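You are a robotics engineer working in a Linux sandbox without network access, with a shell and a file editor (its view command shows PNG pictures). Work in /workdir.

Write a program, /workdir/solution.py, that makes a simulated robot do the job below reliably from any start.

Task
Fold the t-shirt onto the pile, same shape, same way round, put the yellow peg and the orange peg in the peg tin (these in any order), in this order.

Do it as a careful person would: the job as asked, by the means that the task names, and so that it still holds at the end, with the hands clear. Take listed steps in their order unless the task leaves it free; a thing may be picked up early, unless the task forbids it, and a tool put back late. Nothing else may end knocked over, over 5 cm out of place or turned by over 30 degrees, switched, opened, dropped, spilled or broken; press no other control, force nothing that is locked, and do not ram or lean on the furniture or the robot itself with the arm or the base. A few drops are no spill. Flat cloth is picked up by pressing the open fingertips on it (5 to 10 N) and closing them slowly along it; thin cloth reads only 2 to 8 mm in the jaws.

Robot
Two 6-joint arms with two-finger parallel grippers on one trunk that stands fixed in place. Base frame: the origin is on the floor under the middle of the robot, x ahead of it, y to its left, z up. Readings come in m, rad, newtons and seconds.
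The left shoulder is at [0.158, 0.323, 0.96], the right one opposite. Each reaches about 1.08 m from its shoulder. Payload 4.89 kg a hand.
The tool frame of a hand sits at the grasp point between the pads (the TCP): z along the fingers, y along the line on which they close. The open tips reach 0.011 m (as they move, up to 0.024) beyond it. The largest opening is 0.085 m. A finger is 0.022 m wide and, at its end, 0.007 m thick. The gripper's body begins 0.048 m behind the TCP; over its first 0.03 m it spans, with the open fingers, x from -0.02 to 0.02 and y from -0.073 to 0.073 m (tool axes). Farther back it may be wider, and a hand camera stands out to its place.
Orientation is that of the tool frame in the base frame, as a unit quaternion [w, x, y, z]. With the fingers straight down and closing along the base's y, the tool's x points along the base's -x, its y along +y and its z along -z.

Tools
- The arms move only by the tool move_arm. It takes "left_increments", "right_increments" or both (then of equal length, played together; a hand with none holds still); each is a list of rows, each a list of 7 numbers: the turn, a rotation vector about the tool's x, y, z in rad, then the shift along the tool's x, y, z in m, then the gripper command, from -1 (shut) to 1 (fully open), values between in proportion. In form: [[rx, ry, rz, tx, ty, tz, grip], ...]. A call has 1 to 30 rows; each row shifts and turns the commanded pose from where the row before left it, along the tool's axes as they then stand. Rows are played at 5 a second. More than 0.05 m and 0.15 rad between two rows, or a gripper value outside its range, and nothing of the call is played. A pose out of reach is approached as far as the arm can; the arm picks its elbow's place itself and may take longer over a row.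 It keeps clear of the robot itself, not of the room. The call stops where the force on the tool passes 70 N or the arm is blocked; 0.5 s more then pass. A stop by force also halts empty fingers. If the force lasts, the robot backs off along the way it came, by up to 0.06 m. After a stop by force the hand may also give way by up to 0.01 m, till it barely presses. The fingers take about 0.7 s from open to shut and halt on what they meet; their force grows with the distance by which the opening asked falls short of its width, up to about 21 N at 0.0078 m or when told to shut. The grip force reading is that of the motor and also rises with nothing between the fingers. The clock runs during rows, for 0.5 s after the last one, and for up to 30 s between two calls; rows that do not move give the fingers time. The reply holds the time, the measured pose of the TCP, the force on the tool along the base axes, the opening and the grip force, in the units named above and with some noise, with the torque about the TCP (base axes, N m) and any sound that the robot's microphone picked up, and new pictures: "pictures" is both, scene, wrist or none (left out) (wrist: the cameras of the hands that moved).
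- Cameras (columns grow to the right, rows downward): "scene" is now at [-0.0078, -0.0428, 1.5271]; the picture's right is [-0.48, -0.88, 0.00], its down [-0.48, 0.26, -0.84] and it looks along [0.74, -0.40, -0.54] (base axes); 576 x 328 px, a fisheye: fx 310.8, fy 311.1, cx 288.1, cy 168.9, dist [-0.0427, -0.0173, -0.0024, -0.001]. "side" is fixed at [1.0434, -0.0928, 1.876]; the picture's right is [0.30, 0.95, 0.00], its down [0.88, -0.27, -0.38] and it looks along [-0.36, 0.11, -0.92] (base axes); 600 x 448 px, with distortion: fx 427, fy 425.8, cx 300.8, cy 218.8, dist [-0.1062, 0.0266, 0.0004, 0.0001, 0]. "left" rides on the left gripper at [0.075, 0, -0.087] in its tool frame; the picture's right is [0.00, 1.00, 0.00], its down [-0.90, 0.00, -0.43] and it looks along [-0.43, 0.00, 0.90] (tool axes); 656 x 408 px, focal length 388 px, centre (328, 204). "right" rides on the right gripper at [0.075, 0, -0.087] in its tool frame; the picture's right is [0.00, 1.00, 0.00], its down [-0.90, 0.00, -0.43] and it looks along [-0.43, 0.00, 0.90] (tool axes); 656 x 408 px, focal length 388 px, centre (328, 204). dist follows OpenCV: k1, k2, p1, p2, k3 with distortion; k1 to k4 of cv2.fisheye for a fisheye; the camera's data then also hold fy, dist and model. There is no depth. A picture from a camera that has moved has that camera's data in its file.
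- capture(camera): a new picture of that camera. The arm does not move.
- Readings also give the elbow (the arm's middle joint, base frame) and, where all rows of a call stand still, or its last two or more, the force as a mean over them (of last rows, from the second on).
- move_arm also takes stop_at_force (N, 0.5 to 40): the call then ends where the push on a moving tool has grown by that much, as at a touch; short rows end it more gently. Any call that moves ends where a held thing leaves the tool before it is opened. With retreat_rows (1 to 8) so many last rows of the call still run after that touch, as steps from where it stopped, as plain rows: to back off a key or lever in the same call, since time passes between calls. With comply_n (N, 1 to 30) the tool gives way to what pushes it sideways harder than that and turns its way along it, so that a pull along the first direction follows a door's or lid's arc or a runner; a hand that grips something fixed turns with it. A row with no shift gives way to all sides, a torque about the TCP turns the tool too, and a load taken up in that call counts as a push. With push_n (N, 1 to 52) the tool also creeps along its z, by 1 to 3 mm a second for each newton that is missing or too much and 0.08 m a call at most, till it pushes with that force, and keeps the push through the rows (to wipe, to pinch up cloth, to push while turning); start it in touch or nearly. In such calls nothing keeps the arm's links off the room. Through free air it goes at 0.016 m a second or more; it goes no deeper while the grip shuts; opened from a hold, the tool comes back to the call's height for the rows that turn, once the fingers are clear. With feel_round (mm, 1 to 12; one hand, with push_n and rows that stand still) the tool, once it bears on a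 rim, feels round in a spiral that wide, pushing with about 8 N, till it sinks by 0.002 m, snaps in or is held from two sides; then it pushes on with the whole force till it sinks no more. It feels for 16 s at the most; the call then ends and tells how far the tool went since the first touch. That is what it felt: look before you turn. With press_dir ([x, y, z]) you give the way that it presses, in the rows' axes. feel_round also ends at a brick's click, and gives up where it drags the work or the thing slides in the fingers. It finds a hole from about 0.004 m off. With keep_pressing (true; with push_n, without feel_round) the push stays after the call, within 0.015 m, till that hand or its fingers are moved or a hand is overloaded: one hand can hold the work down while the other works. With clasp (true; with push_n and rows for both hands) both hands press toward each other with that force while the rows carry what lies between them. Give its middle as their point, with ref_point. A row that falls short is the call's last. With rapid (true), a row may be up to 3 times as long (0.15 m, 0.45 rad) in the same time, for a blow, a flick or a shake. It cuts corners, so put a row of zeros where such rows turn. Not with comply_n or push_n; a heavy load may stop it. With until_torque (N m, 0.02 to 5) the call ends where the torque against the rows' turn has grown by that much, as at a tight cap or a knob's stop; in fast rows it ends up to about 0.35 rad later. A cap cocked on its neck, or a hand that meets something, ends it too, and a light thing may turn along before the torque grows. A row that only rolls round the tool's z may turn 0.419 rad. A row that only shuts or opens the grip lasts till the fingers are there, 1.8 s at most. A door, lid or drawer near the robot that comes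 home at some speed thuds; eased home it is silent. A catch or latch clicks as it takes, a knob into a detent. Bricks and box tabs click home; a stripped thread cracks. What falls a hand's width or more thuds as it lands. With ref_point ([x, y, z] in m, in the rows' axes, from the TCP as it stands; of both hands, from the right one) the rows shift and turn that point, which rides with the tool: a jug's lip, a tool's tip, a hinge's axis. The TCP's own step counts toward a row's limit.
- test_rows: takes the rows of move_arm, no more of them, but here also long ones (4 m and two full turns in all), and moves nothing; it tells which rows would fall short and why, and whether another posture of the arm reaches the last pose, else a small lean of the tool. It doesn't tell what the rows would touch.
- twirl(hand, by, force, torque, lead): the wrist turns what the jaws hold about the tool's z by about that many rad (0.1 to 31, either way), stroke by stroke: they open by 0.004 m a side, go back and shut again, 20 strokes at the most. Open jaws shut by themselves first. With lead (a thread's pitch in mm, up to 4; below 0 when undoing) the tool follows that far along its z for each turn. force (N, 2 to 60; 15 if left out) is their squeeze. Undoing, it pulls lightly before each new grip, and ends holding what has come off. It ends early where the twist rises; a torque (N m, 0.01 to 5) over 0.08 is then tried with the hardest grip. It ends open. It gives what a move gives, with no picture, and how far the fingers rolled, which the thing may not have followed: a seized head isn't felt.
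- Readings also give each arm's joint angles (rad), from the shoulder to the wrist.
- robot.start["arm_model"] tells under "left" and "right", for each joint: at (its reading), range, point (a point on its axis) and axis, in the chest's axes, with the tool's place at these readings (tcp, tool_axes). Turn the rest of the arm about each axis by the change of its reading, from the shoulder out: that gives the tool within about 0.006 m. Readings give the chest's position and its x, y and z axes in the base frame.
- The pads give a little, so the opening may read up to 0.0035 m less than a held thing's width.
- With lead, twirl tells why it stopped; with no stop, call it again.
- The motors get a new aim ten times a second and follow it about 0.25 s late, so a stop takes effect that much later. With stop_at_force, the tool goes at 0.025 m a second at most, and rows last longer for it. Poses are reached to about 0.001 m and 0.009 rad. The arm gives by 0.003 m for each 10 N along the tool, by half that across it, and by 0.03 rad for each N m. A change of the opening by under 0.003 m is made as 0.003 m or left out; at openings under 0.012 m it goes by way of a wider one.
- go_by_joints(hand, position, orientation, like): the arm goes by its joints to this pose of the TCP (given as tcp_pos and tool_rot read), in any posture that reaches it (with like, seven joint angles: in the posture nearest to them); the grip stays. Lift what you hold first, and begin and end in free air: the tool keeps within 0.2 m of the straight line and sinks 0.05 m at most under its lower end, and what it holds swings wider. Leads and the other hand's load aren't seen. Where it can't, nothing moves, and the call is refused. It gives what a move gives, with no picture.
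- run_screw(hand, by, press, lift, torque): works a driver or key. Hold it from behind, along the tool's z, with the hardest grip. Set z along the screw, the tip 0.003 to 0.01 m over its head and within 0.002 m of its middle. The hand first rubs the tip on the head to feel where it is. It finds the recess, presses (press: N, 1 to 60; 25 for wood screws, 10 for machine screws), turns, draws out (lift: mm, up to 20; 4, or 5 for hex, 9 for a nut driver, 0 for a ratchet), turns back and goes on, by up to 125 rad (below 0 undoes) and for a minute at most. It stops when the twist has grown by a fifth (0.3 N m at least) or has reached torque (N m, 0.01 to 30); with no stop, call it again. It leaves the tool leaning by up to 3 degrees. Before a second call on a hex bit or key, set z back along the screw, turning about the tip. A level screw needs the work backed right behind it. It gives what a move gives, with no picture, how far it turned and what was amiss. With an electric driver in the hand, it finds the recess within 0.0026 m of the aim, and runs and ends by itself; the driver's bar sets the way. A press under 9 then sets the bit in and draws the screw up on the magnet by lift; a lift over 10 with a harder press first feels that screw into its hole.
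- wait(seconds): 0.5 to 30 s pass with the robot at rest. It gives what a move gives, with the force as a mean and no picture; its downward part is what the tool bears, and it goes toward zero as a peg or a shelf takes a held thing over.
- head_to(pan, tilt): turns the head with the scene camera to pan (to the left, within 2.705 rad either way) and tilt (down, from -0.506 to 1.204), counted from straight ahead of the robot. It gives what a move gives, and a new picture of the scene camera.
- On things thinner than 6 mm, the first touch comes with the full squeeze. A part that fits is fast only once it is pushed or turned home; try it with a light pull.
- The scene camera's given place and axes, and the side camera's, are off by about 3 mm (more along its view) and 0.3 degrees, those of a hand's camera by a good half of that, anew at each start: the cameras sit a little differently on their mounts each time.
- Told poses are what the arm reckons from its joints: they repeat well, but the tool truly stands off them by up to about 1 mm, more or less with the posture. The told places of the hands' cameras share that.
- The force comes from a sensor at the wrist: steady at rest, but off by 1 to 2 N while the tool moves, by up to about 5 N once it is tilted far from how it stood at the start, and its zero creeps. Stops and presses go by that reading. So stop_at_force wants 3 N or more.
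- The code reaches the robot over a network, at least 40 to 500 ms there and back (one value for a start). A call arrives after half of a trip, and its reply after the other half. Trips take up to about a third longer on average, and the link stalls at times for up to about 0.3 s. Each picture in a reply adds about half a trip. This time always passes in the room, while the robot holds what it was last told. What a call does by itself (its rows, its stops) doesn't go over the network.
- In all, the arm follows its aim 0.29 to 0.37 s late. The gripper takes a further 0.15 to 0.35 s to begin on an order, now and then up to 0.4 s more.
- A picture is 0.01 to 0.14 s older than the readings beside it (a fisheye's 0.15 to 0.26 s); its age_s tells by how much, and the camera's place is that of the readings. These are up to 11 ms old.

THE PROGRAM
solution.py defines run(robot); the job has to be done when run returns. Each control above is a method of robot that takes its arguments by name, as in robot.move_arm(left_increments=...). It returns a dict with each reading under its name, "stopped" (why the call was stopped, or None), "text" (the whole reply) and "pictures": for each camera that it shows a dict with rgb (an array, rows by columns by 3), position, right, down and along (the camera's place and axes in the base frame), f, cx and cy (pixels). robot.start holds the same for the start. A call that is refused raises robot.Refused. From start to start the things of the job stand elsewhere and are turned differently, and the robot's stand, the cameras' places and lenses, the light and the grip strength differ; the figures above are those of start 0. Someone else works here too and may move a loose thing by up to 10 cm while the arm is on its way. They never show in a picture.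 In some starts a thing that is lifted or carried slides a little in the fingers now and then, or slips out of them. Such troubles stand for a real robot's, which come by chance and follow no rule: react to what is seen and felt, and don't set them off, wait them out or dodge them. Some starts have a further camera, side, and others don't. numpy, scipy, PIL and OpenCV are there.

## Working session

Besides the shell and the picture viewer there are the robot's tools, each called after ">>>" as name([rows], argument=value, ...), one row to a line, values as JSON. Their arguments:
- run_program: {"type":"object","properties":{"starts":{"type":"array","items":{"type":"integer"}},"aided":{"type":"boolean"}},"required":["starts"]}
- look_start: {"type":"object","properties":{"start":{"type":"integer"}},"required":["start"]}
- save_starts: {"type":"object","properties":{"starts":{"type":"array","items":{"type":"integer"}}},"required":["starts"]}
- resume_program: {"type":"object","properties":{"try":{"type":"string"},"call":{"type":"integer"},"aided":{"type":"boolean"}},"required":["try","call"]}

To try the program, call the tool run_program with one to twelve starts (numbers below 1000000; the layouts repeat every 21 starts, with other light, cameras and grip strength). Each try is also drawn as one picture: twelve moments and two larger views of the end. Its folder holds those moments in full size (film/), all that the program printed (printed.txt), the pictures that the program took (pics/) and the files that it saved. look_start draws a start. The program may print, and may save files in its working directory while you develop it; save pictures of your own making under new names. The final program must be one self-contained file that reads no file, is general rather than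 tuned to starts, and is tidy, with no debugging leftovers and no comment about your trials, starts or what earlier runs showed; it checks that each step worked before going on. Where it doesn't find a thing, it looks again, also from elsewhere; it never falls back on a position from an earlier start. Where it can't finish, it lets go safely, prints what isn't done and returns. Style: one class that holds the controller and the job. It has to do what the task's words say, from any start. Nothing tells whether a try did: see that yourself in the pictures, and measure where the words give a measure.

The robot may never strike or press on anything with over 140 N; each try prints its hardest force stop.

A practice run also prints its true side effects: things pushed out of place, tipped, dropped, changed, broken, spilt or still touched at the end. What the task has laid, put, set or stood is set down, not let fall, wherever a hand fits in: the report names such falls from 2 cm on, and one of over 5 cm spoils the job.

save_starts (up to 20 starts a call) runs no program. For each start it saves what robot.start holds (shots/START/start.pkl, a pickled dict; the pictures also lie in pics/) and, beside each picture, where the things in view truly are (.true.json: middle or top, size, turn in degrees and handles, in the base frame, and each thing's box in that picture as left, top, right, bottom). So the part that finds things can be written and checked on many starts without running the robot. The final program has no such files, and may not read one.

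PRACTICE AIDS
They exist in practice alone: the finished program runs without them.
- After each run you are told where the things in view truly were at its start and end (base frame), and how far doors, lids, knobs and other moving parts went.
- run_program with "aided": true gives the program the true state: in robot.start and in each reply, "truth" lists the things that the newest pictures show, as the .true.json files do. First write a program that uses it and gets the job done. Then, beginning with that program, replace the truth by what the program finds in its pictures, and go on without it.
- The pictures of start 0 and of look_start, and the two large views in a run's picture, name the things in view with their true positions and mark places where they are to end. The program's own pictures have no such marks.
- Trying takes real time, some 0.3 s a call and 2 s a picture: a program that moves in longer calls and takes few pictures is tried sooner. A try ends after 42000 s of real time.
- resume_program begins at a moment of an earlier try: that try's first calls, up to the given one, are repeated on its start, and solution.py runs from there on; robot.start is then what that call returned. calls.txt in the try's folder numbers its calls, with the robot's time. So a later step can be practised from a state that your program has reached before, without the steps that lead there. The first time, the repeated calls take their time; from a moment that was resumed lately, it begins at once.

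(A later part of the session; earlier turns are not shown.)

```bash
cd /workdir && sed -n 520,1047p src/main.py
```

```text
    def clear_of_work(self, at):
        """How far places are from the strip of table on which the shirt and the pile will move."""
        return np.maximum(at.real - 0.35, at.imag - self.shirt_line - 0.24)

    def make_room(self):
        """Move the pegs and the tin out of the way, as far as they are in it."""
        home = parking = self.tin_place()[0].at
        if self.clear_of_work(home) < 0.05:
            parking = self.free_spot(home, 0.07, lambda at: self.clear_of_work(at) > 0.055)
        for name, other in zip(PEGS, PEGS[::-1]):
            def room(at):
                return np.minimum(self.clear_of_work(at) - 0.03, self.distance_to_line(at, home, parking) - 0.125)

            for _ in range(3):
                at = self.places[name]
                if self.clear_of_work(at) > 0.02 and (parking == home or room(at) > -0.015):
                    break
                peg = self.peg_place(name)
                spot = self.free_spot(peg.at, 0.035, lambda at: (room(at) > 0) & (abs(at - self.places[other]) > 0.1))
                self.move_peg(name, peg, Place(spot, 0.0))
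        if parking != home:
            self.tin_home, _ = self.tin_place()
            deep = parking.real - 0.35 > parking.imag - self.shirt_line - 0.24
            self.slide_tin(Place(parking, np.pi / 2 if deep else 0.0))

    def lies_in_tin(self, name, tin, size):
        """Whether the last picture shows the whole peg within the tin's walls."""
        grid, view = self.top_view(self.picture, tin.at, 0.15, 0.015, 0.001)
        local = (grid - tin.at) / self.unit(tin.yaw)
        peg = self.morph(self.coloured(view * (1.8, 1.8, 1), name, -2.5), cv2.MORPH_OPEN, 3)
        inside = local[peg & (abs(local.real) < size.real / 2) & (abs(local.imag) < size.imag / 2)]
        return len(inside) > 250 and self.rectangle(inside)[1].real > 0.055

    def put_pegs_in_tin(self):
        yaw = None
        for name, side in zip(PEGS, (1, -1)):
            for _ in range(6):
                tin, size = self.tin_place()
                yaw = tin.yaw if yaw is None else self.wrap(tin.yaw, yaw, np.pi)
                if self.lies_in_tin(name, tin, size):
                    break
                peg = self.peg_place(name)
                hand = self.nearer_hand(peg.at, tin.at)
                if abs(peg.at - self.shoulder(hand)) > UPRIGHT_REACH + 0.07:
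                    spot = self.free_spot(peg.at, 0.05, lambda at: np.min(
                        [abs(at - self.places[thing]) - (0.22 if thing in ("shirt", "pile") else 0.13)
                         for thing in OUTLINES if thing != name], axis=0) > 0)
                    self.move_peg(name, peg, Place(spot, None))
                    continue
                self.move_peg(name, peg, Place(tin.at + side * (0.018 + 0.014j) * self.unit(yaw), yaw), floor=0.004)
            else:
                raise RuntimeError(f"the {name} is not in the tin")

    # ------------------------------------------------------------------ the pile

    def measure_pile(self):
        """Find the pile's size, its height and the end at which its collar lies."""
        points = self.inspect("pile")
        (at, yaw), self.pile_size = self.rectangle(points)
        local = (points - at) / self.unit(yaw)
        middle = local.real[abs(local.imag) < 0.02]
        notch_ahead = self.pile_size.real / 2 - middle.max() > self.pile_size.real / 2 + middle.min()
        self.pile = Place(at, self.wrap(yaw + (0 if notch_ahead else np.pi)))
        self.pile_height = self.touch("right", at - 0.04 * self.unit(self.pile.yaw), 0.04)

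    def see_pile(self, loaded):
        """Where the pile is now, with or without the shirt on it."""
        if loaded:
            self.places["shirt"] = self.pile.at
            at, yaw = self.packet_place()
            yaw = self.wrap(yaw - self.packet_offset.yaw, self.pile.yaw, np.pi / 2)
            at -= self.packet_offset.at * self.unit(yaw)
        else:
            self.places["pile"] = self.pile.at
            (at, yaw), _ = self.rectangle(self.inspect("pile"))
            yaw = self.wrap(yaw, self.pile.yaw, np.pi)
        self.pile = Place(at, yaw)
        self.places["pile"] = at

    def push_contact(self, start, goal):
        """For pushes along arcs between Places: the way to push in the pile's frame, the point
        of its side to push on, and how hard such a push is to keep steady (above 1: too hard)."""
        turn = goal.yaw - start.yaw
        way = (goal.at - start.at) * self.unit(-start.yaw - turn / 2) / np.sinc(turn / 2 / np.pi)
        feet = 0.46 * (CORNERS.real * self.pile_size.real + 1j * CORNERS.imag * self.pile_size.imag)
        friction = self.unit(np.angle(way[..., None] + 1j * turn[..., None] * feet))
        moment = (np.conj(feet) * friction).imag.sum(-1)
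        quarter = np.round(np.angle(friction.sum(-1)) / (np.pi / 2))
        normal = self.unit(quarter * np.pi / 2)
        force = friction.sum(-1) / normal + 1e-6
        depth = np.where(quarter % 2, self.pile_size.imag, self.pile_size.real) / 2
        span = (self.pile_size.real + self.pile_size.imag) / 2 - depth
        offset = -(moment + depth * force.imag) / force.real
        difficulty = np.maximum(abs(np.angle(force)) / (24 * DEG), abs(offset) / (span - 0.04))
        return normal, (1j * np.clip(offset, 0.05 - span, span - 0.05) - depth) * normal, difficulty

    def along_arc(self, start, goal, part):
        turn = goal.yaw - start.yaw
        bend = self.unit((part - 1) * turn / 2) * np.sinc(part * turn / 2 / np.pi) / np.sinc(turn / 2 / np.pi)
        return Place(start.at + (goal.at - start.at) * part * bend, start.yaw + part * turn)

    def push_cost(self, start, goal, loaded, left_limit):
        normal, contact, difficulty = self.push_contact(start, goal)
        cost = 1 + abs(goal.at - start.at) + 3 * difficulty ** 2 + 30 * np.maximum(difficulty - 0.6, 0)
        for part in (0.0, 0.33, 0.67, 1.0):
            at, yaw = self.along_arc(start, goal, part)
            tip, way = at + (contact - 0.03 * normal) * self.unit(yaw), normal * self.unit(yaw)
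            stretch = np.min([abs(tip - 0.266 * np.sin(lean * DEG) * way - self.shoulder("right"))
                              for lean in ((6, 20) if loaded else (-20, 20))], axis=0)
            cost = cost + 100 * np.maximum(np.maximum(stretch - UPRIGHT_REACH, tip.imag + 0.02 - left_limit), 0)
            if part:
                width = (abs(np.sin(yaw)) * self.pile_size.real + abs(np.cos(yaw)) * self.pile_size.imag) / 2
                cost = cost + 100 * np.maximum(np.max([0.08 - at.real, at.real - 0.3, at.imag + width - left_limit,
                                                       self.table_ends[0] + 0.14 - at.imag], axis=0), 0)
        return cost

    def next_push(self, goal, loaded, left_limit):
        """The end of the first push on the easiest way of up to four pushes to the goal."""
        random = np.random.default_rng(0)
        lateral, yaws = zip(*((place.at.imag, place.yaw) for place in (self.pile_home, self.pile_spot)))
        at = np.r_[self.pile.at, goal.at, random.uniform(0.085, 0.28, 400)
                   + 1j * random.uniform(min(lateral) - 0.15, max(lateral) + 0.05, 400)]
        yaw = np.r_[self.pile.yaw, goal.yaw, random.uniform(min(yaws) - 0.25, max(yaws) + 0.25, 400)]
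        cost = self.push_cost(Place(at[:, None], yaw[:, None]), Place(at[None, :], yaw[None, :]), loaded, left_limit)
        np.fill_diagonal(cost, 0)
        to_goal = cost[:, 1]
        for _ in range(2):
            to_goal = (cost + to_goal).min(axis=1)
        best = 1 + np.argmin((cost[0] + to_goal)[1:])
        return Place(at[best], yaw[best])

    def push_pile(self, goal):
        """Push the lowest garment along an arc with the right hand's open fingers."""
        normal, contact, _ = self.push_contact(Place(*map(np.array, self.pile)), Place(*map(np.array, goal)))
        parts = np.linspace(0, 1, 2 + int((abs(goal.at - self.pile.at) + 0.1 * abs(goal.yaw - self.pile.yaw)) / 0.03))
        track = [self.along_arc(self.pile, goal, part) for part in parts]
        middle = track[len(track) // 2]
        twist = self.wrap(middle.yaw + np.angle(normal), self.heading("right", middle.at), np.pi) - middle.yaw

        def pusher(place, gap, height=0.003):
            way = normal * self.unit(place.yaw)
            poses = [Pose(place.at + contact * self.unit(place.yaw) - (gap + 0.013 + 0.035 * max(-lean, 0)) * way,
                          height + 0.011 * abs(lean), place.yaw + twist, lean * way, 0.078)
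                     for lean in np.array([12, 16, 8, 20, 4, 0, -4, -8, -12, -16, -20, 25, -25]) * DEG]
            return next((pose for pose in poses if self.spare_reach("right", pose) > 0.008),
                        max(poses, key=lambda pose: self.spare_reach("right", pose)))

        self.move(*self.travel({"right": pusher(track[0], 0.025, 0.03)}, 0.13), {"rows": 1})
        self.move({"right": pusher(track[0], 0.025)}, *({"right": pusher(place, 0.0)} for place in track),
                  {"rows": 1}, {"right": pusher(goal, 0.025)})
        self.pile = goal

    def slide_pile(self, goal, loaded, left_limit, slack):
        """Push the pile till it stands within this distance of a Place, and turned about as little."""
        for attempt in range(9):
            miss = max(abs(self.pile.at - goal.at), 0.13 * abs(self.pile.yaw - goal.yaw))
            if miss < slack + 0.003 * max(attempt - 3, 0):
                return
            self.push_pile(self.next_push(goal, loaded, left_limit))
            self.see_pile(loaded)
        raise RuntimeError("the pile would not go where it should")

    def plan_work(self):
        """Choose where the pile will stand, as far right as the left hand can work, and the shirt will lie."""
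        lines = np.arange(*self.table_ends, 0.005)
        stretch = abs(0.2 + 0.088j + 1j * lines - self.shoulder("left"))
        line = min(lines[stretch < max(1.0, stretch.min() + 0.02)].min(), self.table_ends[1] - 0.56)
        self.pile_spot = Place(complex(0.115, line), -93 * DEG)
        self.shirt_line = line + 0.32

    # ------------------------------------------------------------------ the shirt

    def holds_cloth(self, hand):
        return self.opening(hand) > 0.0012

    def pinch(self, grips, taut=False):
        """Press the open fingertips on the cloth, close them and lift a little, till each hand holds some.

        On cloth that lies taut, the hands draw together by as much as their fingers gather between them.
        """
        middle = np.mean([pose.at for pose in {**self.aim, **grips}.values()])
        grips = {hand: self.level_in_reach(hand, pose._replace(height=0.05)) for hand, pose in grips.items()}

        def at(height, gathered=0.0, shut=False):
            poses = {}
            for hand, pose in grips.items():
                inward = np.angle(middle - pose.at)
                slack = taut * gathered * pose.width / 2 * abs(np.sin(inward - pose.yaw)) * self.unit(inward)
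                poses[hand] = pose._replace(at=pose.at + slack, width=0.0 if shut else pose.width,
                                            height=height + 0.011 * np.sin(abs(pose.lean)))
            return poses

        self.move(*self.travel(at(0.05), 0.1), {"rows": 1})
        for depth in (0.0005, 0.001, 0.002):
            self.move(at(0.008), {**at(-depth), "rows": 2}, *[at(-depth, 0.4)] * taut, {**at(-depth, 1, True), "rows": 4},
                      {"rows": 2}, at(0.003, 1, True), {"rows": 1}, {**at(0.018, 1, True), "rows": 2}, {"rows": 2})
            grips = {hand: pose._replace(at=pose.at + 0.004 * self.unit(np.angle(middle - pose.at)))
                     for hand, pose in grips.items() if not self.holds_cloth(hand)}
            if not grips:
                self.picked = dict(self.aim)
                return
            self.move({**at(0.035), "rows": 2}, {"rows": 1})
        raise RuntimeError("the fingers got no hold of the shirt")

    def let_go(self, away, opening=0.035):
        """Open the hands and draw them off the cloth, each by its shift."""
        opened = {hand: self.aim[hand]._replace(width=opening, height=self.aim[hand].height + 0.003) for hand in away}
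        self.move({**opened, "rows": 2}, {"rows": 1},
                  {hand: self.raised(hand, pose._replace(at=pose.at + away[hand]), pose.height + 0.07)
                   for hand, pose in opened.items()})

    def carry_cloth(self, *steps, **options):
        """Move with cloth in both hands and tell whether it stayed there; if not, put it back."""
        if not self.move(*steps, **options)["stopped"] and all(map(self.holds_cloth, HANDS)):
            return True
        self.put_back()
        return False

    def put_back(self):
        self.move(self.picked)
        self.let_go({hand: 0j for hand in HANDS})

    def heap_mismatch(self, points):
        """The area in which the right hand's camera shows the shirt elsewhere than on these places."""
        step = 0.003
        picture = self.call("capture", camera="right")["pictures"]["right"]
        grid, view = self.top_view(picture, points.mean(), 0.25, 0.01, step)
        cells = np.round((points - grid[0, 0]) / step)
        before = np.zeros(grid.shape, bool)
        before[tuple(np.clip(part, 0, len(grid) - 1).astype(int) for part in (cells.real, cells.imag))] = True
        changed = np.where(before, self.coloured(view, "wood"), self.coloured(view, "shirt"))
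        return self.morph(changed & self.on_table(grid), cv2.MORPH_OPEN, 7).sum() * step ** 2

    def heap_grips(self):
        """Bring the hands over the two ends of the heap's longest span, and return their grips."""
        for _ in range(3):
            points = self.inspect("shirt")
            way = max(self.unit(np.arange(0, 180, 2) * DEG), key=lambda way: np.ptp((points / way).real))
            along = (points / way).real
            ends = {"left": along > along.max() - 0.031, "right": along < along.min() + 0.031}
            grips = {hand: self.grip_pose(hand, points[ends[hand]].mean(), np.angle(way) + twist * DEG, 0.05, play=40)
                     for hand, twist in (("left", 160), ("right", 70))}
            if None in grips.values():
                raise RuntimeError("the shirt is out of reach")
            self.move(*self.travel({hand: self.raised(hand, pose, 0.1) for hand, pose in grips.items()}, 0.1),
                      {"rows": 1})
            if self.heap_mismatch(points) < 0.002:
                break
        return grips

    def spread_line(self):
        """The line on which the heap is laid out: clear of the pile, and as far as may be between the arms."""
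        between = (self.shoulder("left") + self.shoulder("right")).imag / 2
        return min(self.shirt_line, max(between + 0.08, self.pile.at.imag + 0.4))

    def spread_shirt(self):
        """Lift the heap by its ends, swing it out over the table and draw it down toward the edge."""
        line = self.spread_line()

        def hang(depth, height, slope=0.016, skew=0, stride=0.048):
            poses = {hand: Pose(complex(depth, line) + 0.13j * side * self.unit(skew * DEG),
                                height - side * slope, -side * 70 * DEG, 40 * DEG * self.unit(-side * 70 * DEG), 0.0)
                     for hand, side in SIDE.items()}
            return {**{hand: self.in_reach(hand, pose) for hand, pose in poses.items()}, "stride": stride}

        far = next((depth for depth in np.arange(0.28, 0.2, -0.01)
                    if abs(hang(depth, 0.43)["right"].lean) < 62 * DEG), 0.2)
        self.pinch(self.heap_grips())
        if (self.carry_cloth({**{hand: self.raised(hand, self.aim[hand], 0.15) for hand in HANDS}, "stride": 0.08},
                             hang(0.1, 0.4, stride=0.08), hang(far - 0.28, 0.46, stride=0.08), {"rows": 1})
                and self.carry_cloth(hang(far, 0.43, stride=0.14), hang(far - 0.05, 0.26, stride=0.12),
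                                     hang(0.09, 0.1, 0.008, 6, 0.07), hang(0.02, 0.022, 0, 11))):
            self.let_go({hand: 0.05j * side for hand, side in SIDE.items()}, 0.04)
            self.places["shirt"] = complex(0.15, line)

    def see_spread_shirt(self):
        """A grid of places on the table, and those that the shirt and its print cover; None if it is a heap."""
        at = complex(0.15, self.places["shirt"].imag - 0.02)
        picture = self.look_at(self.nearer_hand(at), at, 0.42, way=0.0)
        grid, view = self.top_view(picture, at, 0.33, 0.004, 0.0015)
        cloth = self.patches(self.morph(self.coloured(view, "shirt") & (grid.real > -0.04), cv2.MORPH_CLOSE, 7))
        if not cloth or cloth[0].sum() * 0.0015 ** 2 < 0.045:
            return None
        return grid, cloth[0], self.print_in(view, cloth[0])

    def print_in(self, view, cloth):
        """The disc in the middle of the shirt's print."""
        mask = self.morph(self.coloured(view, "print") & cloth, cv2.MORPH_OPEN, 7)
        return (self.patches(mask) + [mask])[0]

    def hem_grips(self):
        """Grips on the corners of the hem. A shirt that is still a heap is spread out first."""
        for _ in range(3):
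            spread = self.see_spread_shirt()
            if spread:
                inner = spread[0][self.morph(spread[1], cv2.MORPH_ERODE, 33)]
                grips = {}
                for hand, side in SIDE.items():
                    beyond = np.maximum(abs(inner - self.shoulder(hand)) - UPRIGHT_REACH - 0.12, 0)
                    corner = inner[np.argmax((inner / self.unit(side * 42 * DEG)).real - 10 * beyond)]
                    grips[hand] = self.grip_pose(hand, corner, 0.0, PINCH_WIDTH, play=45)
                if None in grips.values():
                    raise RuntimeError("the shirt's hem is out of reach")
                if (grips["left"].at - grips["right"].at).imag > 0.14:
                    return grips
            self.spread_shirt()
        raise RuntimeError("the shirt would not spread out")

    def straighten_shirt(self):
        """Hang the shirt by its hem, so that its chest unrolls, and draw it back up over the table's edge."""
        grips = self.hem_grips()
        self.pinch(grips, taut=True)
        span = self.aim["left"].at - self.aim["right"].at
        start = self.aim["right"].at + span / 2

        def hang(middle, height, line=1j, stride=0.048):
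            poses = {hand: Pose(middle + side * (abs(span) / 2 + 0.004) * line, height,
                                grips[hand].yaw + np.angle(line / span), 0j, 0.0) for hand, side in SIDE.items()}
            return {**{hand: self.in_reach(hand, pose) for hand, pose in poses.items()}, "stride": stride}

        def at(depth):
            return complex(depth, self.shirt_line)

        far = next((depth for depth in np.arange(0.27, 0.22, -0.005)
                    if all(abs(hang(at(depth), 0.02)[hand].lean) < 52 * DEG for hand in HANDS)), 0.22)
        if not (self.carry_cloth(hang(start - 0.02, 0.08, span / abs(span)), hang(at(0.1), 0.33, stride=0.07),
                                 hang(at(-0.05), 0.46, stride=0.06), {"rows": 2})
                and self.carry_cloth(hang(at(-0.05), 0.27, stride=0.06), hang(at(0.06), 0.16),
                                     hang(at(far - 0.06), 0.04), hang(at(far), 0.012))):
            return False
        self.let_go({hand: 0.02j * side for hand, side in SIDE.items()})
        self.places["shirt"] = at(0.15)
        return True

    def far_edge(self, points, centre):
        """The far edge of the cloth on these places: its point on this line, and the way square out of it."""
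        lateral = centre + np.arange(-0.08, 0.081, 0.01)
        edge = np.array([points.real[abs(points.imag - line) < 0.002].max(initial=0) for line in lateral])
        pairs = np.triu_indices(len(lateral), 5)
        slope = np.median(np.subtract.outer(edge, edge)[pairs] / np.subtract.outer(lateral, lateral)[pairs])
        return complex(np.median(edge - slope * (lateral - centre)), centre), self.unit(-np.arctan(slope))

    def waist(self):
        """The ends of the line on which the shirt is to be halved; None unless it lies spread out and face up."""
        spread = self.see_spread_shirt()
        if not spread or spread[2].sum() < 60:
            return None
        grid, cloth, disc = spread
        points = grid[cloth]
        hem, down = self.far_edge(points, np.median(points.imag[points.real > 0.12]))
        middle = hem - HEM_HALF * down
        local = (points - middle) / down
        ends = {}
        for hand, side in SIDE.items():
            half = min((side * local.imag)[abs(local.real - ahead) < 0.003].max(initial=0) + 0.15 * ahead
                       for ahead in np.arange(0, 0.061, 0.01))
            ends[hand] = middle + 1j * side * (half - 0.022) * down
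        print_from_hem = (hem - grid[disc].mean()) / down
        return ends if abs(ends["left"] - ends["right"]) > 0.2 and abs(print_from_hem - 0.28) < 0.035 else None

    def halve_shirt(self):
        """Lift the shirt by its waist and draw it onto the table again, the hem half under the chest."""
        ends = self.waist()
        if not ends:
            return False
        span, middle = ends["left"] - ends["right"], (ends["left"] + ends["right"]) / 2
        self.pinch({hand: Pose(at, 0.0, self.wrap(np.angle(-span), -np.pi / 2), 0j, PINCH_WIDTH)
                    for hand, at in ends.items()})
        line = self.shirt_line + 0.03

        def hold(centre, height, way=1j):
            return {hand: self.in_reach(hand, Pose(centre + side * (abs(span) / 2 + 0.001) * way, height,
                                                   np.angle(way) - np.pi, 0j, 0.0)) for hand, side in SIDE.items()}

        def at(depth, height):
            return hold(complex(depth, line), height)

        if not (self.carry_cloth(hold(middle, 0.11, span / abs(span)), at(0.01, 0.24), at(-0.06, 0.26), {"rows": 1})
                and self.carry_cloth(at(-0.06, 0.19), at(-0.005, 0.14), at(0.065, 0.075), at(0.12, 0.028),
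                                     at(WAIST_DEPTH, 0.014))):
            return False
        self.let_go({hand: 0.025 for hand in HANDS})
        self.places["shirt"] = complex(0.07, line)
        return True

    def fold_line(self):
        """The line by which the halved shirt is carried: where it meets the waist, and its way to the collar."""
        at = self.places["shirt"]
        grid, view = self.top_view(self.look_at("left", at, 0.33, way=-np.pi / 2), at, 0.27, 0.012, 0.0015)
        cloth = self.patches(self.morph(self.coloured(view, "shirt"), cv2.MORPH_CLOSE, 7))
        disc = self.print_in(view, cloth[0]) if cloth else np.zeros(1)
        if disc.sum() < 60:
            raise RuntimeError("the halved shirt does not lie face up")
        middle = grid[disc].mean()
        waist, down = self.far_edge(grid[cloth[0]], middle.imag)
        return Place(waist + 1j * (((middle - waist) / down).imag + FOLD_LINE) * down, np.pi + np.angle(down))

    def clamp_open_end(self, line):
        """With the right hand, take all layers of the halved shirt where they jut over the table's edge."""
        collar = self.unit(line.yaw)

        def clamp(depth, height, width):
            at = line.at + (depth - line.at.real) / collar.real * collar
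            return Pose(at, height, line.yaw - 1.5 * np.pi, -CLAMP_LEAN * collar, width)

        self.move(*self.travel({"right": clamp(-0.09, -0.012, 0.08)}, 0.14), {"rows": 1})
        for _ in range(2):
            self.move({"right": clamp(0.002, -0.012, 0.08)}, {"right": clamp(-0.004, 0.008, 0.0), "rows": 4}, {"rows": 3})
            if self.holds_cloth("right"):
                return
            self.move({"right": clamp(-0.02, -0.012, 0.08), "rows": 3}, {"rows": 2})
        raise RuntimeError("the fingers got no hold of the shirt's open end")

    def fold_onto_pile(self):
        """Lift the halved shirt by one fold line and lay it on the pile to and fro, so that both sides go under."""
        line = self.fold_line()
        self.clamp_open_end(line)
        self.pinch({"left": Pose(line.at + 0.02 * self.unit(line.yaw), 0.0, line.yaw - np.pi, 0j, PINCH_WIDTH)})
        start = self.aim["left"].at
        span = abs(self.aim["right"].at - start) + 0.002
        yaw = self.wrap(self.pile.yaw, 1.5 * np.pi)

        def hold(at, height, part=1.0):
            way = line.yaw + part * (yaw - line.yaw)
            collar = self.unit(way)
            return {"left": self.in_reach("left", Pose(at, height, way - np.pi, part * (15 + 15j) * DEG * collar, 0.0)),
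                    "right": self.in_reach("right", Pose(at + span * collar, height, way - 1.5 * np.pi + part * ROLL,
                                                         -CLAMP_LEAN * collar, 0.0))}

        way_down = [(self.pile.at - complex(0.088, aside) * self.unit(yaw), self.pile_height + height)
                    for aside, height in Z_FOLD]
        over = way_down[0][0]
        lift = [hold(start + part * (over - start), height, part)
                for part, height in ((0.0, 0.12), (0.2, 0.27), (0.45, 0.36), (0.72, 0.37), (1.0, 0.37))]
        if not (self.carry_cloth(*lift) and self.lay_down([hold(*point) for point in way_down])):
            raise RuntimeError("the shirt slipped out of the fingers")
        left, right = (self.aim[hand] for hand in HANDS)
        left, right = left._replace(width=PINCH_WIDTH), right._replace(width=0.02)
        drawn = right._replace(at=right.at + 0.06 * self.unit(yaw), height=right.height + 0.01)
        self.move({"left": left, "right": right, "rows": 2}, {"rows": 2},
                  {"left": self.raised("left", left, 0.15), "right": drawn})

    def lay_down(self, steps):
        return self.carry_cloth({"rows": 2}, *steps)

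    def packet_place(self):
        at = self.pile.at
        picture = self.look_at("right", at, 0.33)
        grid, view = self.top_view(picture, at, 0.25, self.pile_height + 0.005, 0.0015)
        cover = self.coloured(view, "shirt") | self.coloured(view, "pile") & self.on_table(grid, 0.02)
        return self.rectangle(grid[self.patches(self.morph(cover, cv2.MORPH_OPEN, 7))[0]])[0]

    def bring_pile(self):
        if self.pile_home is None:
            self.see_pile(False)
            self.pile_home = self.pile
        self.slide_pile(self.pile_spot, False, self.shirt_line - 0.17, 0.022)

    def fold_shirt(self):
        self.spread_shirt()
        for _ in range(3):
            if self.straighten_shirt():
                self.bring_pile()
                if self.halve_shirt():
                    break
        else:
            raise RuntimeError("the shirt would not lie straight")
        self.fold_onto_pile()
        at, yaw = self.packet_place()
        self.packet_offset = Place((at - self.pile.at) / self.unit(self.pile.yaw),
                                   self.wrap(yaw - self.pile.yaw, 0, np.pi / 2))

    # ------------------------------------------------------------------ the job

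    def measure_table(self):
        """Feel for the table's top at a bare place and for its edge, and set the table's frame by them."""
        spot = self.free_spot(self.places["pile"], 0.03, lambda at: np.min(
            [abs(at - place) - OUTLINES[name][2] - 0.03 for name, place in self.places.items()], axis=0) > 0)
        top = self.touch(self.nearer_hand(spot), spot, 0.0)
        probe = Pose(complex(-0.035, self.shirt_line + 0.1), top - 0.016, -np.pi / 2, CLAMP_LEAN + 0j, 0.0)
        self.move(*self.travel(self.with_other_resting("right", probe), 0.2), {"rows": 1})
        if not self.move({"right": probe._replace(at=probe.at + 0.06)}, stop_at_force=4)["stopped"]:
            raise RuntimeError("felt no edge where the table's was expected")
        edge = self.aim["right"].at.real + 0.003
        self.move({"right": probe}, {"right": probe._replace(height=0.15)})
        top *= abs(top) > 0.002
        self.origin, self.table_z = self.origin + edge * self.inward, self.table_z + top
        self.places = {name: at - edge for name, at in self.places.items()}
        self.aim = {hand: pose._replace(at=pose.at - edge, height=pose.height - top) for hand, pose in self.aim.items()}

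    def prepare(self):
        self.survey()
        self.plan_work()
        self.measure_table()
        self.measure_pile()
        self.make_room()

    def restore(self):
        """Put the pile and the tin back where they stood."""
        if self.pile_home:
            self.slide_pile(self.pile_home, self.packet_offset is not None, self.shirt_line, 0.015)
        if self.tin_home:
            self.slide_tin(self.tin_home)

    def stand_back(self):
        """Set down what a hand may still hold, and draw both hands away."""
        for hand in HANDS:
            if self.aim[hand].width == 0:
                if self.holds_cloth(hand) and self.on_table(self.aim[hand].at):
                    self.move({hand: self.aim[hand]._replace(height=0.005)}, stop_at_force=4)
                self.let_go({hand: 0j})
        self.rest()

    def do_job(self):
        steps = [(self.prepare, "making room"), (self.fold_shirt, "folding the t-shirt onto the pile"),
                 (self.restore, "putting the pile and the tin back"), (self.put_pegs_in_tin, "putting the pegs in the tin")]
        for index, (step, _) in enumerate(steps):
            try:
                step()
            except (RuntimeError, self.robot.Refused) as trouble:
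                print(f"Stopped: {trouble}. Not done: {'; '.join(name for _, name in steps[index:])}.")
                break
        self.stand_back()


def run(robot):
    LaundryRobot(robot).do_job()
```

```bash
cd /workdir && cat dev/w3.py dev/world.py dev/arms.py dev/many.sh dev/stage.py dev/pv.py
```

```text
"""kinematic dry run of the whole job on the local model, with arm clearance"""
import sys; sys.path[:0]=['/workdir/dev','/workdir']
from world import *; import solution as S, arms
kw=eval('dict('+sys.argv[2]+')'); MAT={k:kw.pop(k) for k in list(kw) if k in('ell','mu','mut','h','drag','fric','quad','seam','ks','kc','L')}; O=kw.get; MAT.setdefault('mut',0.8)
if O('edge'): EDGE[O('n')]=O('edge')
r=World(O('n',3),O('pa',0),**MAT); DEG=S.DEG
class T(S.Try):
    def move(s,*steps,**o):
        cur=dict(s.aim); worst=(9,); name=sys._getframe(1).f_code.co_name+'<'+sys._getframe(2).f_code.co_name
        for st in steps:
            nxt={h:st.get(h,cur[h]) for h in HANDS}
            for t in (0.33,0.67,1):
                P={h:S.Pose(*(a+(b-a)*t for a,b in zip(cur[h],nxt[h]))) for h in HANDS}; c=arms.clearance(s,P); worst=min(worst,c+tuple(f'{p.at:.2f} z{p.height:.2f}' for p in P.values()))
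                for h,p in P.items():
                    sp=s.spare_reach(h,p); q=p.yaw-s.heading(h,p.at)
                    if sp<0.0 or t==1 and h in st and (abs(q)>2.9 or abs(p.lean)>55*DEG): print(f'  ? {name} {h} at {p.at:.2f} z{p.height:.2f} spare {sp:.3f} q6 {q/DEG:.0f} lean {abs(p.lean)/DEG:.0f}')
            cur=nxt
        if worst[0]<0.025: print(f'  ? {name} clearance {worst[0]:.3f}',worst[1:])
        return super().move(*steps,**o)
    def true(s,n): return ''
    def key(s): return O('n',3)
    def pinch(s,G,*a,**k):
        if s.stage in 'AD' or O('dry'):
            r.cloth=False; hc=s.holds_cloth; s.holds_cloth=lambda h:True
        super().pinch(G,*a,**k)
    def put(s,hem,line): r.heap=None; r.cloth=True; r.edge=0; r.c.flat((abs(s.origin)+hem-0.43,line),np.pi,1); r.run(0.2); s.__dict__.pop('holds_cloth',0)
    def spread_shirt(s): s.stage='A'; s.e=r.edge; super().spread_shirt(); s.put(0.28,s.spread_line())
    def straighten_shirt(s): s.stage='D'; x=super().straighten_shirt(); s.put(s.aim['left'].at.real+0.026,s.shirt_line); return x
    def halve_onto_pile(s,*a):
        s.stage='M'; x=super().halve_onto_pile(*a)
        if O('dry'): s.print_offset=lambda:0.0; s.packet_place=lambda:s.pile; s.restore=s.put_pegs_in_tin=lambda:0
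        return x
    def carry_cloth(s,*a,**k):
        x=super().carry_cloth(*a,**k)
        if s.stage=='M': r.edge=s.e
        return x
    def print_offset(s): r.shot('',size=0.4); return super().print_offset()
try: T(r).do_job()
finally:
    r.shot('end',size=0.4); cv2.imwrite(f'/workdir/v/{sys.argv[1]}.png',np.hstack(r.shots))
import sys,json,glob,pickle; sys.path[:0]=['/workdir/src','/workdir/dev']
from simrobot import *; from sheet import sheet
import main as M
EDGE={**dict.fromkeys((1,2,10,12,14,18,19,20),.6),**dict.fromkeys((7,8,11,16),.65),**dict.fromkeys((0,3,4,5,6,15,17),.7),13:.75}
PILEY={0:-.62,1:-.56,2:-.59,3:-.43,4:-.47,5:-.48,6:-.55,7:-.55,8:-.56,10:-.46,11:-.48,12:-.46,13:-.48,14:-.42,15:-.58,16:-.6,17:-.4,18:-.5,19:-.6,20:-.61}
u=lambda a:np.exp(1j*a); CO=np.array([1+1j,-1+1j,-1-1j,1-1j]); box=lambda c,a,l,w:c+(CO.real*l+1j*CO.imag*w)/2*u(a)
WOOD=np.array([150,120,80.]); col=lambda a,b,l=0:WOOD*np.exp(np.array([a,0,b])+l)
class World(Sim):
    def __init__(s,n,pa=0,cloth=True,**k):
        s.d=pickle.load(open(f'/workdir/shots/{n}/start.pkl','rb')); e=s.edge0=EDGE[n]; super().__init__(edge=e,pile=(e+0.22,PILEY[n],np.radians(pa)),**k)
        T={}
        for f in glob.glob(f'/workdir/shots/{n}/pics/*.true.json'):
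            for t in json.load(open(f))['things']: T[t['name']]=t
        g=lambda k:[complex(*T[k].get('centre',T[k].get('top'))[:2]),np.radians(T[k].get('yaw',0))]
        s.o={'tin':g('peg tin'),'yellow':g('yellow peg'),'orange':g('orange peg')}; s.heap=g('sky blue t-shirt')[0]; s.ends=(s.heap.imag-0.61,s.heap.imag+0.79); s.held={}; s.cloth=False; s.pan=0; s.pics=[]; s.tc=0; s.c.flat((3,3),0,1)
    @property
    def start(s): return {**s.d,**s.rep()}
    def tick(s):
        if s.cloth:
            near=min(np.linalg.norm(s.c.x[:,:3]-H.p,axis=1).min() for H in s.h.values())<0.07 or np.abs(s.c.v).max()>0.01; s.tc+=0.02*near
            super().tick()
        else:
            s.t+=0.02
            for H in s.h.values(): H.p=H.p+(H.cp-H.p)*0.2; H.p1=H.p.copy(); H.R=H.R1=H.cR; H.w+=np.clip(H.cw-H.w,-.003,.003)
        for h,H in s.h.items():
            R=H.R.as_matrix(); tip=H.p+ext(H.w)*R[:,2]; z=tip[2]-ZT; c=complex(*tip[:2]); y=complex(*R[:2,1]); ya=np.angle(y)
            if h in s.held:
                k,dp,da=s.held[h]; s.o[k]=[c+dp*u(ya),ya+da]
                if H.cw>0.02: del s.held[h]
            elif H.cw<H.w+1e-4 and H.cw<0.016 and H.w<0.02 and z<0.03:
                for k,(p,a) in s.o.items():
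                    l=(c-p)/u(a)
                    if (abs(max(abs(l.real)-.07,abs(l.imag)-.045))<.012) if k=='tin' else abs(l.real)<.03 and abs(l.imag)<.018: s.held[h]=(k,(p-c)/u(ya),a-ya if k=='tin' else np.pi/2)
            if z<0.02 and H.w>0.05:
                for _ in range(30):
                    pc=complex(*s.pile[:2]); moved=0
                    for g in(1,-1):
                        f=c+g*y*(H.w/2+0.0035); l=(f-pc)/u(s.pile[2]); dx,dy=0.1255-abs(l.real),0.1055-abs(l.imag)
                        if min(dx,dy)>1e-4:
                            n=-np.sign(l.real) if dx<dy else -1j*np.sign(l.imag); d=min(dx,dy)*n
                            key=(h,g); an=getattr(s,'an',{}); s.an=an; an.setdefault(key,l); tg=((l-an[key])/n).imag; tg=np.clip(tg,-0.5*abs(d),0.5*abs(d)); d=(d+1j*n*tg)*0.3
                            m=(np.conj(l)*d).imag/0.1**2; q=d*u(s.pile[2]); s.pile[0]+=q.real; s.pile[1]+=q.imag; s.pile[2]+=m; moved=1
                            if s.cloth and s.c.x[:,2].min()>ZT+0.02:
                                x=s.c.x[:,0]+1j*s.c.x[:,1]; x=(x-pc)*u(m)+pc+q; s.c.x[:,0]=x.real; s.c.x[:,1]=x.imag
                            pc=complex(*s.pile[:2])
                    if not moved: break
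                s.an={(h,g):(c+g*y*(H.w/2+0.0035)-pc)/u(s.pile[2]) for g in(1,-1)}
    def rep(s):
        r=super().rep()
        for h in s.held: r[h+'_opening']=0.0029 if s.held[h][0]=='tin' else 0.0156
        return r
    def move_arm(s,**k):
        for h in HANDS:
            for r in k.get(h+'_increments',[]):
                f=3 if k.get('rapid') else 1; assert np.linalg.norm(r[:3])<=0.15*f and np.linalg.norm(r[3:6])<=0.05*f,r
        r=super().move_arm(**k)
        if k.get('stop_at_force'):
            for h in HANDS:
                H=s.h[h]; tip=H.p+ext(H.w)*H.R.as_matrix()[:,2]; d=s.support(tip)-tip[2]
                if h+'_increments' in k and d>0:
                    for p in(H.p,H.p1,H.cp): p[2]+=d
                    r=s.rep(); r['stopped']='force'
        return r
    def head_to(s,pan,tilt): s.pan,s.tilt=pan,tilt; s.t+=1; return s.capture('scene')
    def capture(s,camera):
        if camera=='scene':
            c=dict(s.d['pictures']['scene']); p,t=s.pan,s.tilt; c['along']=np.array([np.cos(p)*np.cos(t),np.sin(p)*np.cos(t),-np.sin(t)]); c['right']=np.array([np.sin(p),-np.cos(p),0]); c['down']=np.cross(c['along'],c['right']); W,Hh=576,328
        else:
            H=s.h[camera]; R=H.R.as_matrix(); c=dict(position=H.p+R@[0.075,0,-0.087],right=R[:,1],down=R@[-0.903,0,-0.43],along=R@[-0.43,0,0.903],f=388,cx=328,cy=204); W,Hh=656,408
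        from cam import ray
        d=ray(c,np.dstack(np.meshgrid(np.arange(W),np.arange(Hh)))).reshape(Hh,W,3); P=c['position']+d*((ZT-c['position'][2])/np.minimum(d[...,2:],-1e-3))
        on=(P[...,0]>s.edge0-(0.016 if camera=='scene' else 0))&(P[...,0]<s.edge0+0.75)&(P[...,1]>s.ends[0])&(P[...,1]<s.ends[1]); im=np.where(on[...,None],WOOD,col(0.4,0.15,-0.8)).astype(np.uint8)
        pj=lambda p:np.stack(M.LaundryRobot.project(c,p),-1)
        def prism(q,z0,z1,cl):
            p=np.array([[v.real,v.imag,ZT+z] for v in q for z in(z0,z1)])
            if ((p-c['position'])@c['along']).min()>0.03: cv2.fillConvexPoly(im,cv2.convexHull((pj(p)*16).astype(np.int32)),cl.tolist(),cv2.LINE_AA,4)
        pc=complex(*s.pile[:2]); prism(box(pc,s.pile[2],.229,.189),0,.021,col(-.22,.38)); prism(box(pc,s.pile[2],.229,.189),.021,.042,col(.45,.28,-.5)); prism(box(pc+.108*u(s.pile[2]),s.pile[2],.015,.08),.042,.042,WOOD)
        prism(box(*s.o['tin'],.14,.09),.02,.04,col(-.62,0,-.2)); prism(box(*s.o['yellow'],.074,.017),0,.016,col(0,-.6)); prism(box(*s.o['orange'],.074,.017),0,.016,col(.35,-.35,-.3))
        if s.heap is not None: prism(s.heap+np.array([0.14j,-0.09+0.05j,-0.07-0.08j,0.08-0.11j,0.08+0.06j]),0,0.01,col(-.55,.57))
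        if s.cloth:
            ci,m,z,ids=s.c.draw(lambda x:np.c_[pj(x),(x-c['position'])@c['along']],W,Hh,c['along']); sh=ci.max(2,keepdims=True)/235.*0.5+0.55
            sun=(ci[...,2]>1.5*ci[...,0].astype(float))&(ci[...,1]>1.5*ci[...,0].astype(float)); im=np.where(m[...,None],np.where(sun[...,None],col(0,-.5),col(-.55,.57))*sh,im).clip(0,255).astype(np.uint8)
        c['rgb']=im; c.pop('tints',None); r=s.rep(); r['pictures']={camera:c}; s.pics.append(im[...,::-1]); return r
import sys,pickle; sys.path[:0]=['/workdir/src','/workdir/dev']
import numpy as np
from main import *
def chain(L,hand,pose):
    """points of the arm: tip, tcp.., wrist3, wrist2, wrist1, elbow ; and joint6"""
    tcp,ax=L.tool_frame(pose); sh=np.add(L.robot.start['arm_model'][hand]['point'][0],L.robot.start['chest position']); z=ax[:,2]
    w3=tcp-0.242*z; w=w3-sh; pan=np.arctan2(w[1],w[0])+SIDE[hand]*np.arcsin(min(0.134/np.hypot(*w[:2]),1)); ac=np.array([-np.sin(pan),np.cos(pan),0]); fw=np.array([np.cos(pan),np.sin(pan),0])
    link=np.cross(z,ac); link/=np.linalg.norm(link); w2=w3-0.1*link; w1=w2+SIDE[hand]*0.134*ac; d=w1-sh; r,h=d@fw,d[2]; D=min(np.hypot(r,h),0.8165)
    a=np.arctan2(h,r)+np.arccos((0.425**2+D*D-0.392**2)/(2*0.425*D)); el=sh+0.425*(np.cos(a)*fw+[0,0,np.sin(a)])
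    q6=np.arctan2(-link@ax[:,1],-link@ax[:,0]); cam=tcp+ax@[0.075,0,-0.087]
    return {'grip':(tcp-0.06*z,tcp-0.14*z,0.045),'w3':(tcp-0.14*z,w3-0.02*z,0.045),'w2':(w3,w2-0.02*link,0.045),'w1':(w2,w1+SIDE[hand]*0.02*ac,0.05),'fore':(w1,el,0.045),'cam':(cam,cam-0.02*z,0.025)},q6
def clearance(L,poses):
    A,B=(chain(L,h,poses[h])[0] for h in HANDS); t=np.linspace(0,1,14)[:,None]; best=(9,)
    for a,(p,q,r) in A.items():
        for b,(u,v,s) in B.items():
            d=np.linalg.norm((p+(q-p)*t)[:,None]-(u+(v-u)*t)[None],axis=2).min()-r-s; best=min(best,(d,a,b))
    return best
def rob(n,edge):
    class R: start=pickle.load(open(f'/workdir/shots/{n}/start.pkl','rb'))
    L=LaundryRobot(R); L.origin=complex(edge); return L
if __name__=='__main__':
    for n,edge,l,r,z,lean,yaw,tag in ((21,.701,-0.044-0.086j,0.210-0.065j,.061,30,-84.8,'ok'),(21,.701,-0.047-0.064j,0.207-0.041j,.105,30,-84.8,'STOP'),(27,.716,-0.032-0.057j,0.223-0.060j,.062,30,-90,'ok'),(27,.716,-0.032-0.052j,0.224-0.057j,.07,30,-90,'STOP'),
        (34,.741,-0.021-0.214j,0.211-0.215j,.307,0,-90,'ok'),(34,.741,-0.022-0.174j,0.210-0.178j,.2,12,-90,'STOP'),(26,.697,-0.031-0.031j,0.222-0.048j,.133,30,-93.5,'ok')):
        L=rob(n,edge); P={h:L.in_reach(h,Pose(at,z,yaw*DEG+np.pi/2,lean*DEG*L.unit(yaw*DEG),0.03)) for h,at in (('left',l),('right',r))}
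        print(n,tag,clearance(L,P),[f'{abs(p.lean)/DEG:.0f}' for p in P.values()])
#!/bin/bash
# many.sh script "args1" "args2" ... -> v/s.png
export OMP_NUM_THREADS=1 OPENBLAS_NUM_THREADS=1; cd /workdir; sc=$1; shift; rm -f v/m[0-9]*.png; i=0
for a in "$@"; do printf 'm%02d\0%s\0' $i "$a"; i=$((i+1)); done | xargs -0 -n2 -P2 sh -c "timeout 560 python3 dev/$sc \"\$0\" \"\$1\" > v/\$0.txt 2>&1 || tail -4 v/\$0.txt"
python3 dev/sheet.py ${COLS:-1} ${SC:-1} v/m[0-9]*.png
"""stage.py batch pattern index cols scale [starts]: the pictures taken by the index-th capture whose log line matches"""
import sys,glob,re,os; sys.path.insert(0,'/workdir/dev')
from sheet import sheet; import cv2
def caps(d):
    """(log line, following text, file) for each wrist/side capture"""
    L=open(d+'/printed.txt').read().split('\n'); out=[]; idx={}
    files={c:sorted(glob.glob(f'{d}/pics/*_{c}.png'))[1:] for c in('left','right','side')}
    last=''
    for i,l in enumerate(L):
        m=re.match(r'\[\d+ \S+\] capture \S+ (left|right|side)',l); cams=[m[1]] if m else []
        if '011_' in d and 'move_arm carry_cloth<tuck' in l and 'pinch<tuck' in last: cams=['left','right']
        if ' PICS ' in l: cams=[c for c in l.split(' PICS ')[1].split() if c!='scene']
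        if ' move_arm ' in l: last=l
        for c in cams:
            k=idx.get(c,0); idx[c]=k+1
            if k<len(files[c]): out.append((l if m else l+' CAM'+c,L[i+1],files[c][k]))
    return out
if __name__=='__main__':
    b,pat,ks,cols,sc=sys.argv[1:6]; ims=[]
    ds=[f'/workdir/runs/{b}_start{n}' for n in sys.argv[6:]] or sorted(glob.glob(f'/workdir/runs/{b}_*'))
    for d in ds:
        c=[x for x in caps(d) if re.search(pat,x[0])]
        for k in map(int,ks.split(',')):
            if -len(c)<=k<len(c):
                im=cv2.imread(c[k][2]); cr=os.environ.get('CROP')
                if cr: x0,y0,x1,y1=map(int,cr.split(',')); im=im[y0:y1,x0:x1]
                im=cv2.resize(im,None,fx=float(sc),fy=float(sc),interpolation=cv2.INTER_AREA if float(sc)<1 else cv2.INTER_CUBIC)
                cv2.putText(im,d.split('start')[-1]+':'+c[k][2].split('/')[-1][:3],(3,14),0,0.5,(0,255,0),1); ims.append(im)
    sheet(ims,cols=int(cols))
"""pv.py batch pattern indices cols res z [starts]: ortho views in the pile's frame (collar up) of matching captures"""
import sys,re,glob; sys.path.insert(0,'/workdir/dev')
from cam import *; from sheet import sheet; from stage import caps
import json
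def frames(d):
    """for each capture line: pile place in base frame as last seen"""
    L=open(d+'/printed.txt').read().split('\n'); out={}; pile=None
    for l in L:
        m=re.search(r'>> table \((\S+)\) (\S+)',l)
        if m: org,inw=complex(m[1]),np.exp(1j*np.radians(float(m[2])))
        m=re.search(r'>> (?:see )?pile (\S+j) (\S+)',l)
        if m: pile=(org+complex(m[1])*inw,np.exp(1j*np.radians(float(m[2])))*inw)
        if ' capture ' in l or 'move_arm' in l: out[l]=pile
    return out
def view(path,pile,res,z,half=0.19):
    c=load(path); t=np.arange(half,-half,-res); g=pile[0]+(t[:,None]+1j*t[None,:])*pile[1]
    P=np.dstack([g.real,g.imag,np.full(g.shape,z)]); uv=project(c,P.reshape(-1,3)).reshape(*g.shape,2).astype(np.float32)
    im=cv2.remap(cv2.imread(path),uv[...,0],uv[...,1],cv2.INTER_CUBIC); im=cv2.convertScaleAbs(im,alpha=1.25)
    px=lambda a,b:(int((half-b)/res),int((half-a)/res))
    for a in np.arange(-0.15,0.151,0.05):
        for b in np.arange(-0.15,0.151,0.05): cv2.drawMarker(im,px(a,b),(255,255,255),0,4)
    cv2.rectangle(im,px(0.1145,0.0945),px(-0.1145,-0.0945),(0,255,0),1); return im
if __name__=='__main__':
    b,pat,ks,cols,res,z=sys.argv[1:7]; ims=[]
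    ds=[f'/workdir/runs/{b}_start{n}' for n in sys.argv[7:]] or sorted(glob.glob(f'/workdir/runs/{b}_*'))
    for d in ds:
        F=frames(d); c=[x for x in caps(d) if re.search(pat,x[0])]
        for k in map(int,ks.split(',')):
            if -len(c)<=k<len(c):
                im=view(c[k][2],F[c[k][0].split(' CAM')[0]],float(res),0.74+float(z)); cv2.putText(im,d.split('start')[-1]+':'+c[k][2].split('/')[-1][:3],(3,14),0,0.5,(0,255,0),1); ims.append(im)
    sheet(ims,cols=int(cols))
```

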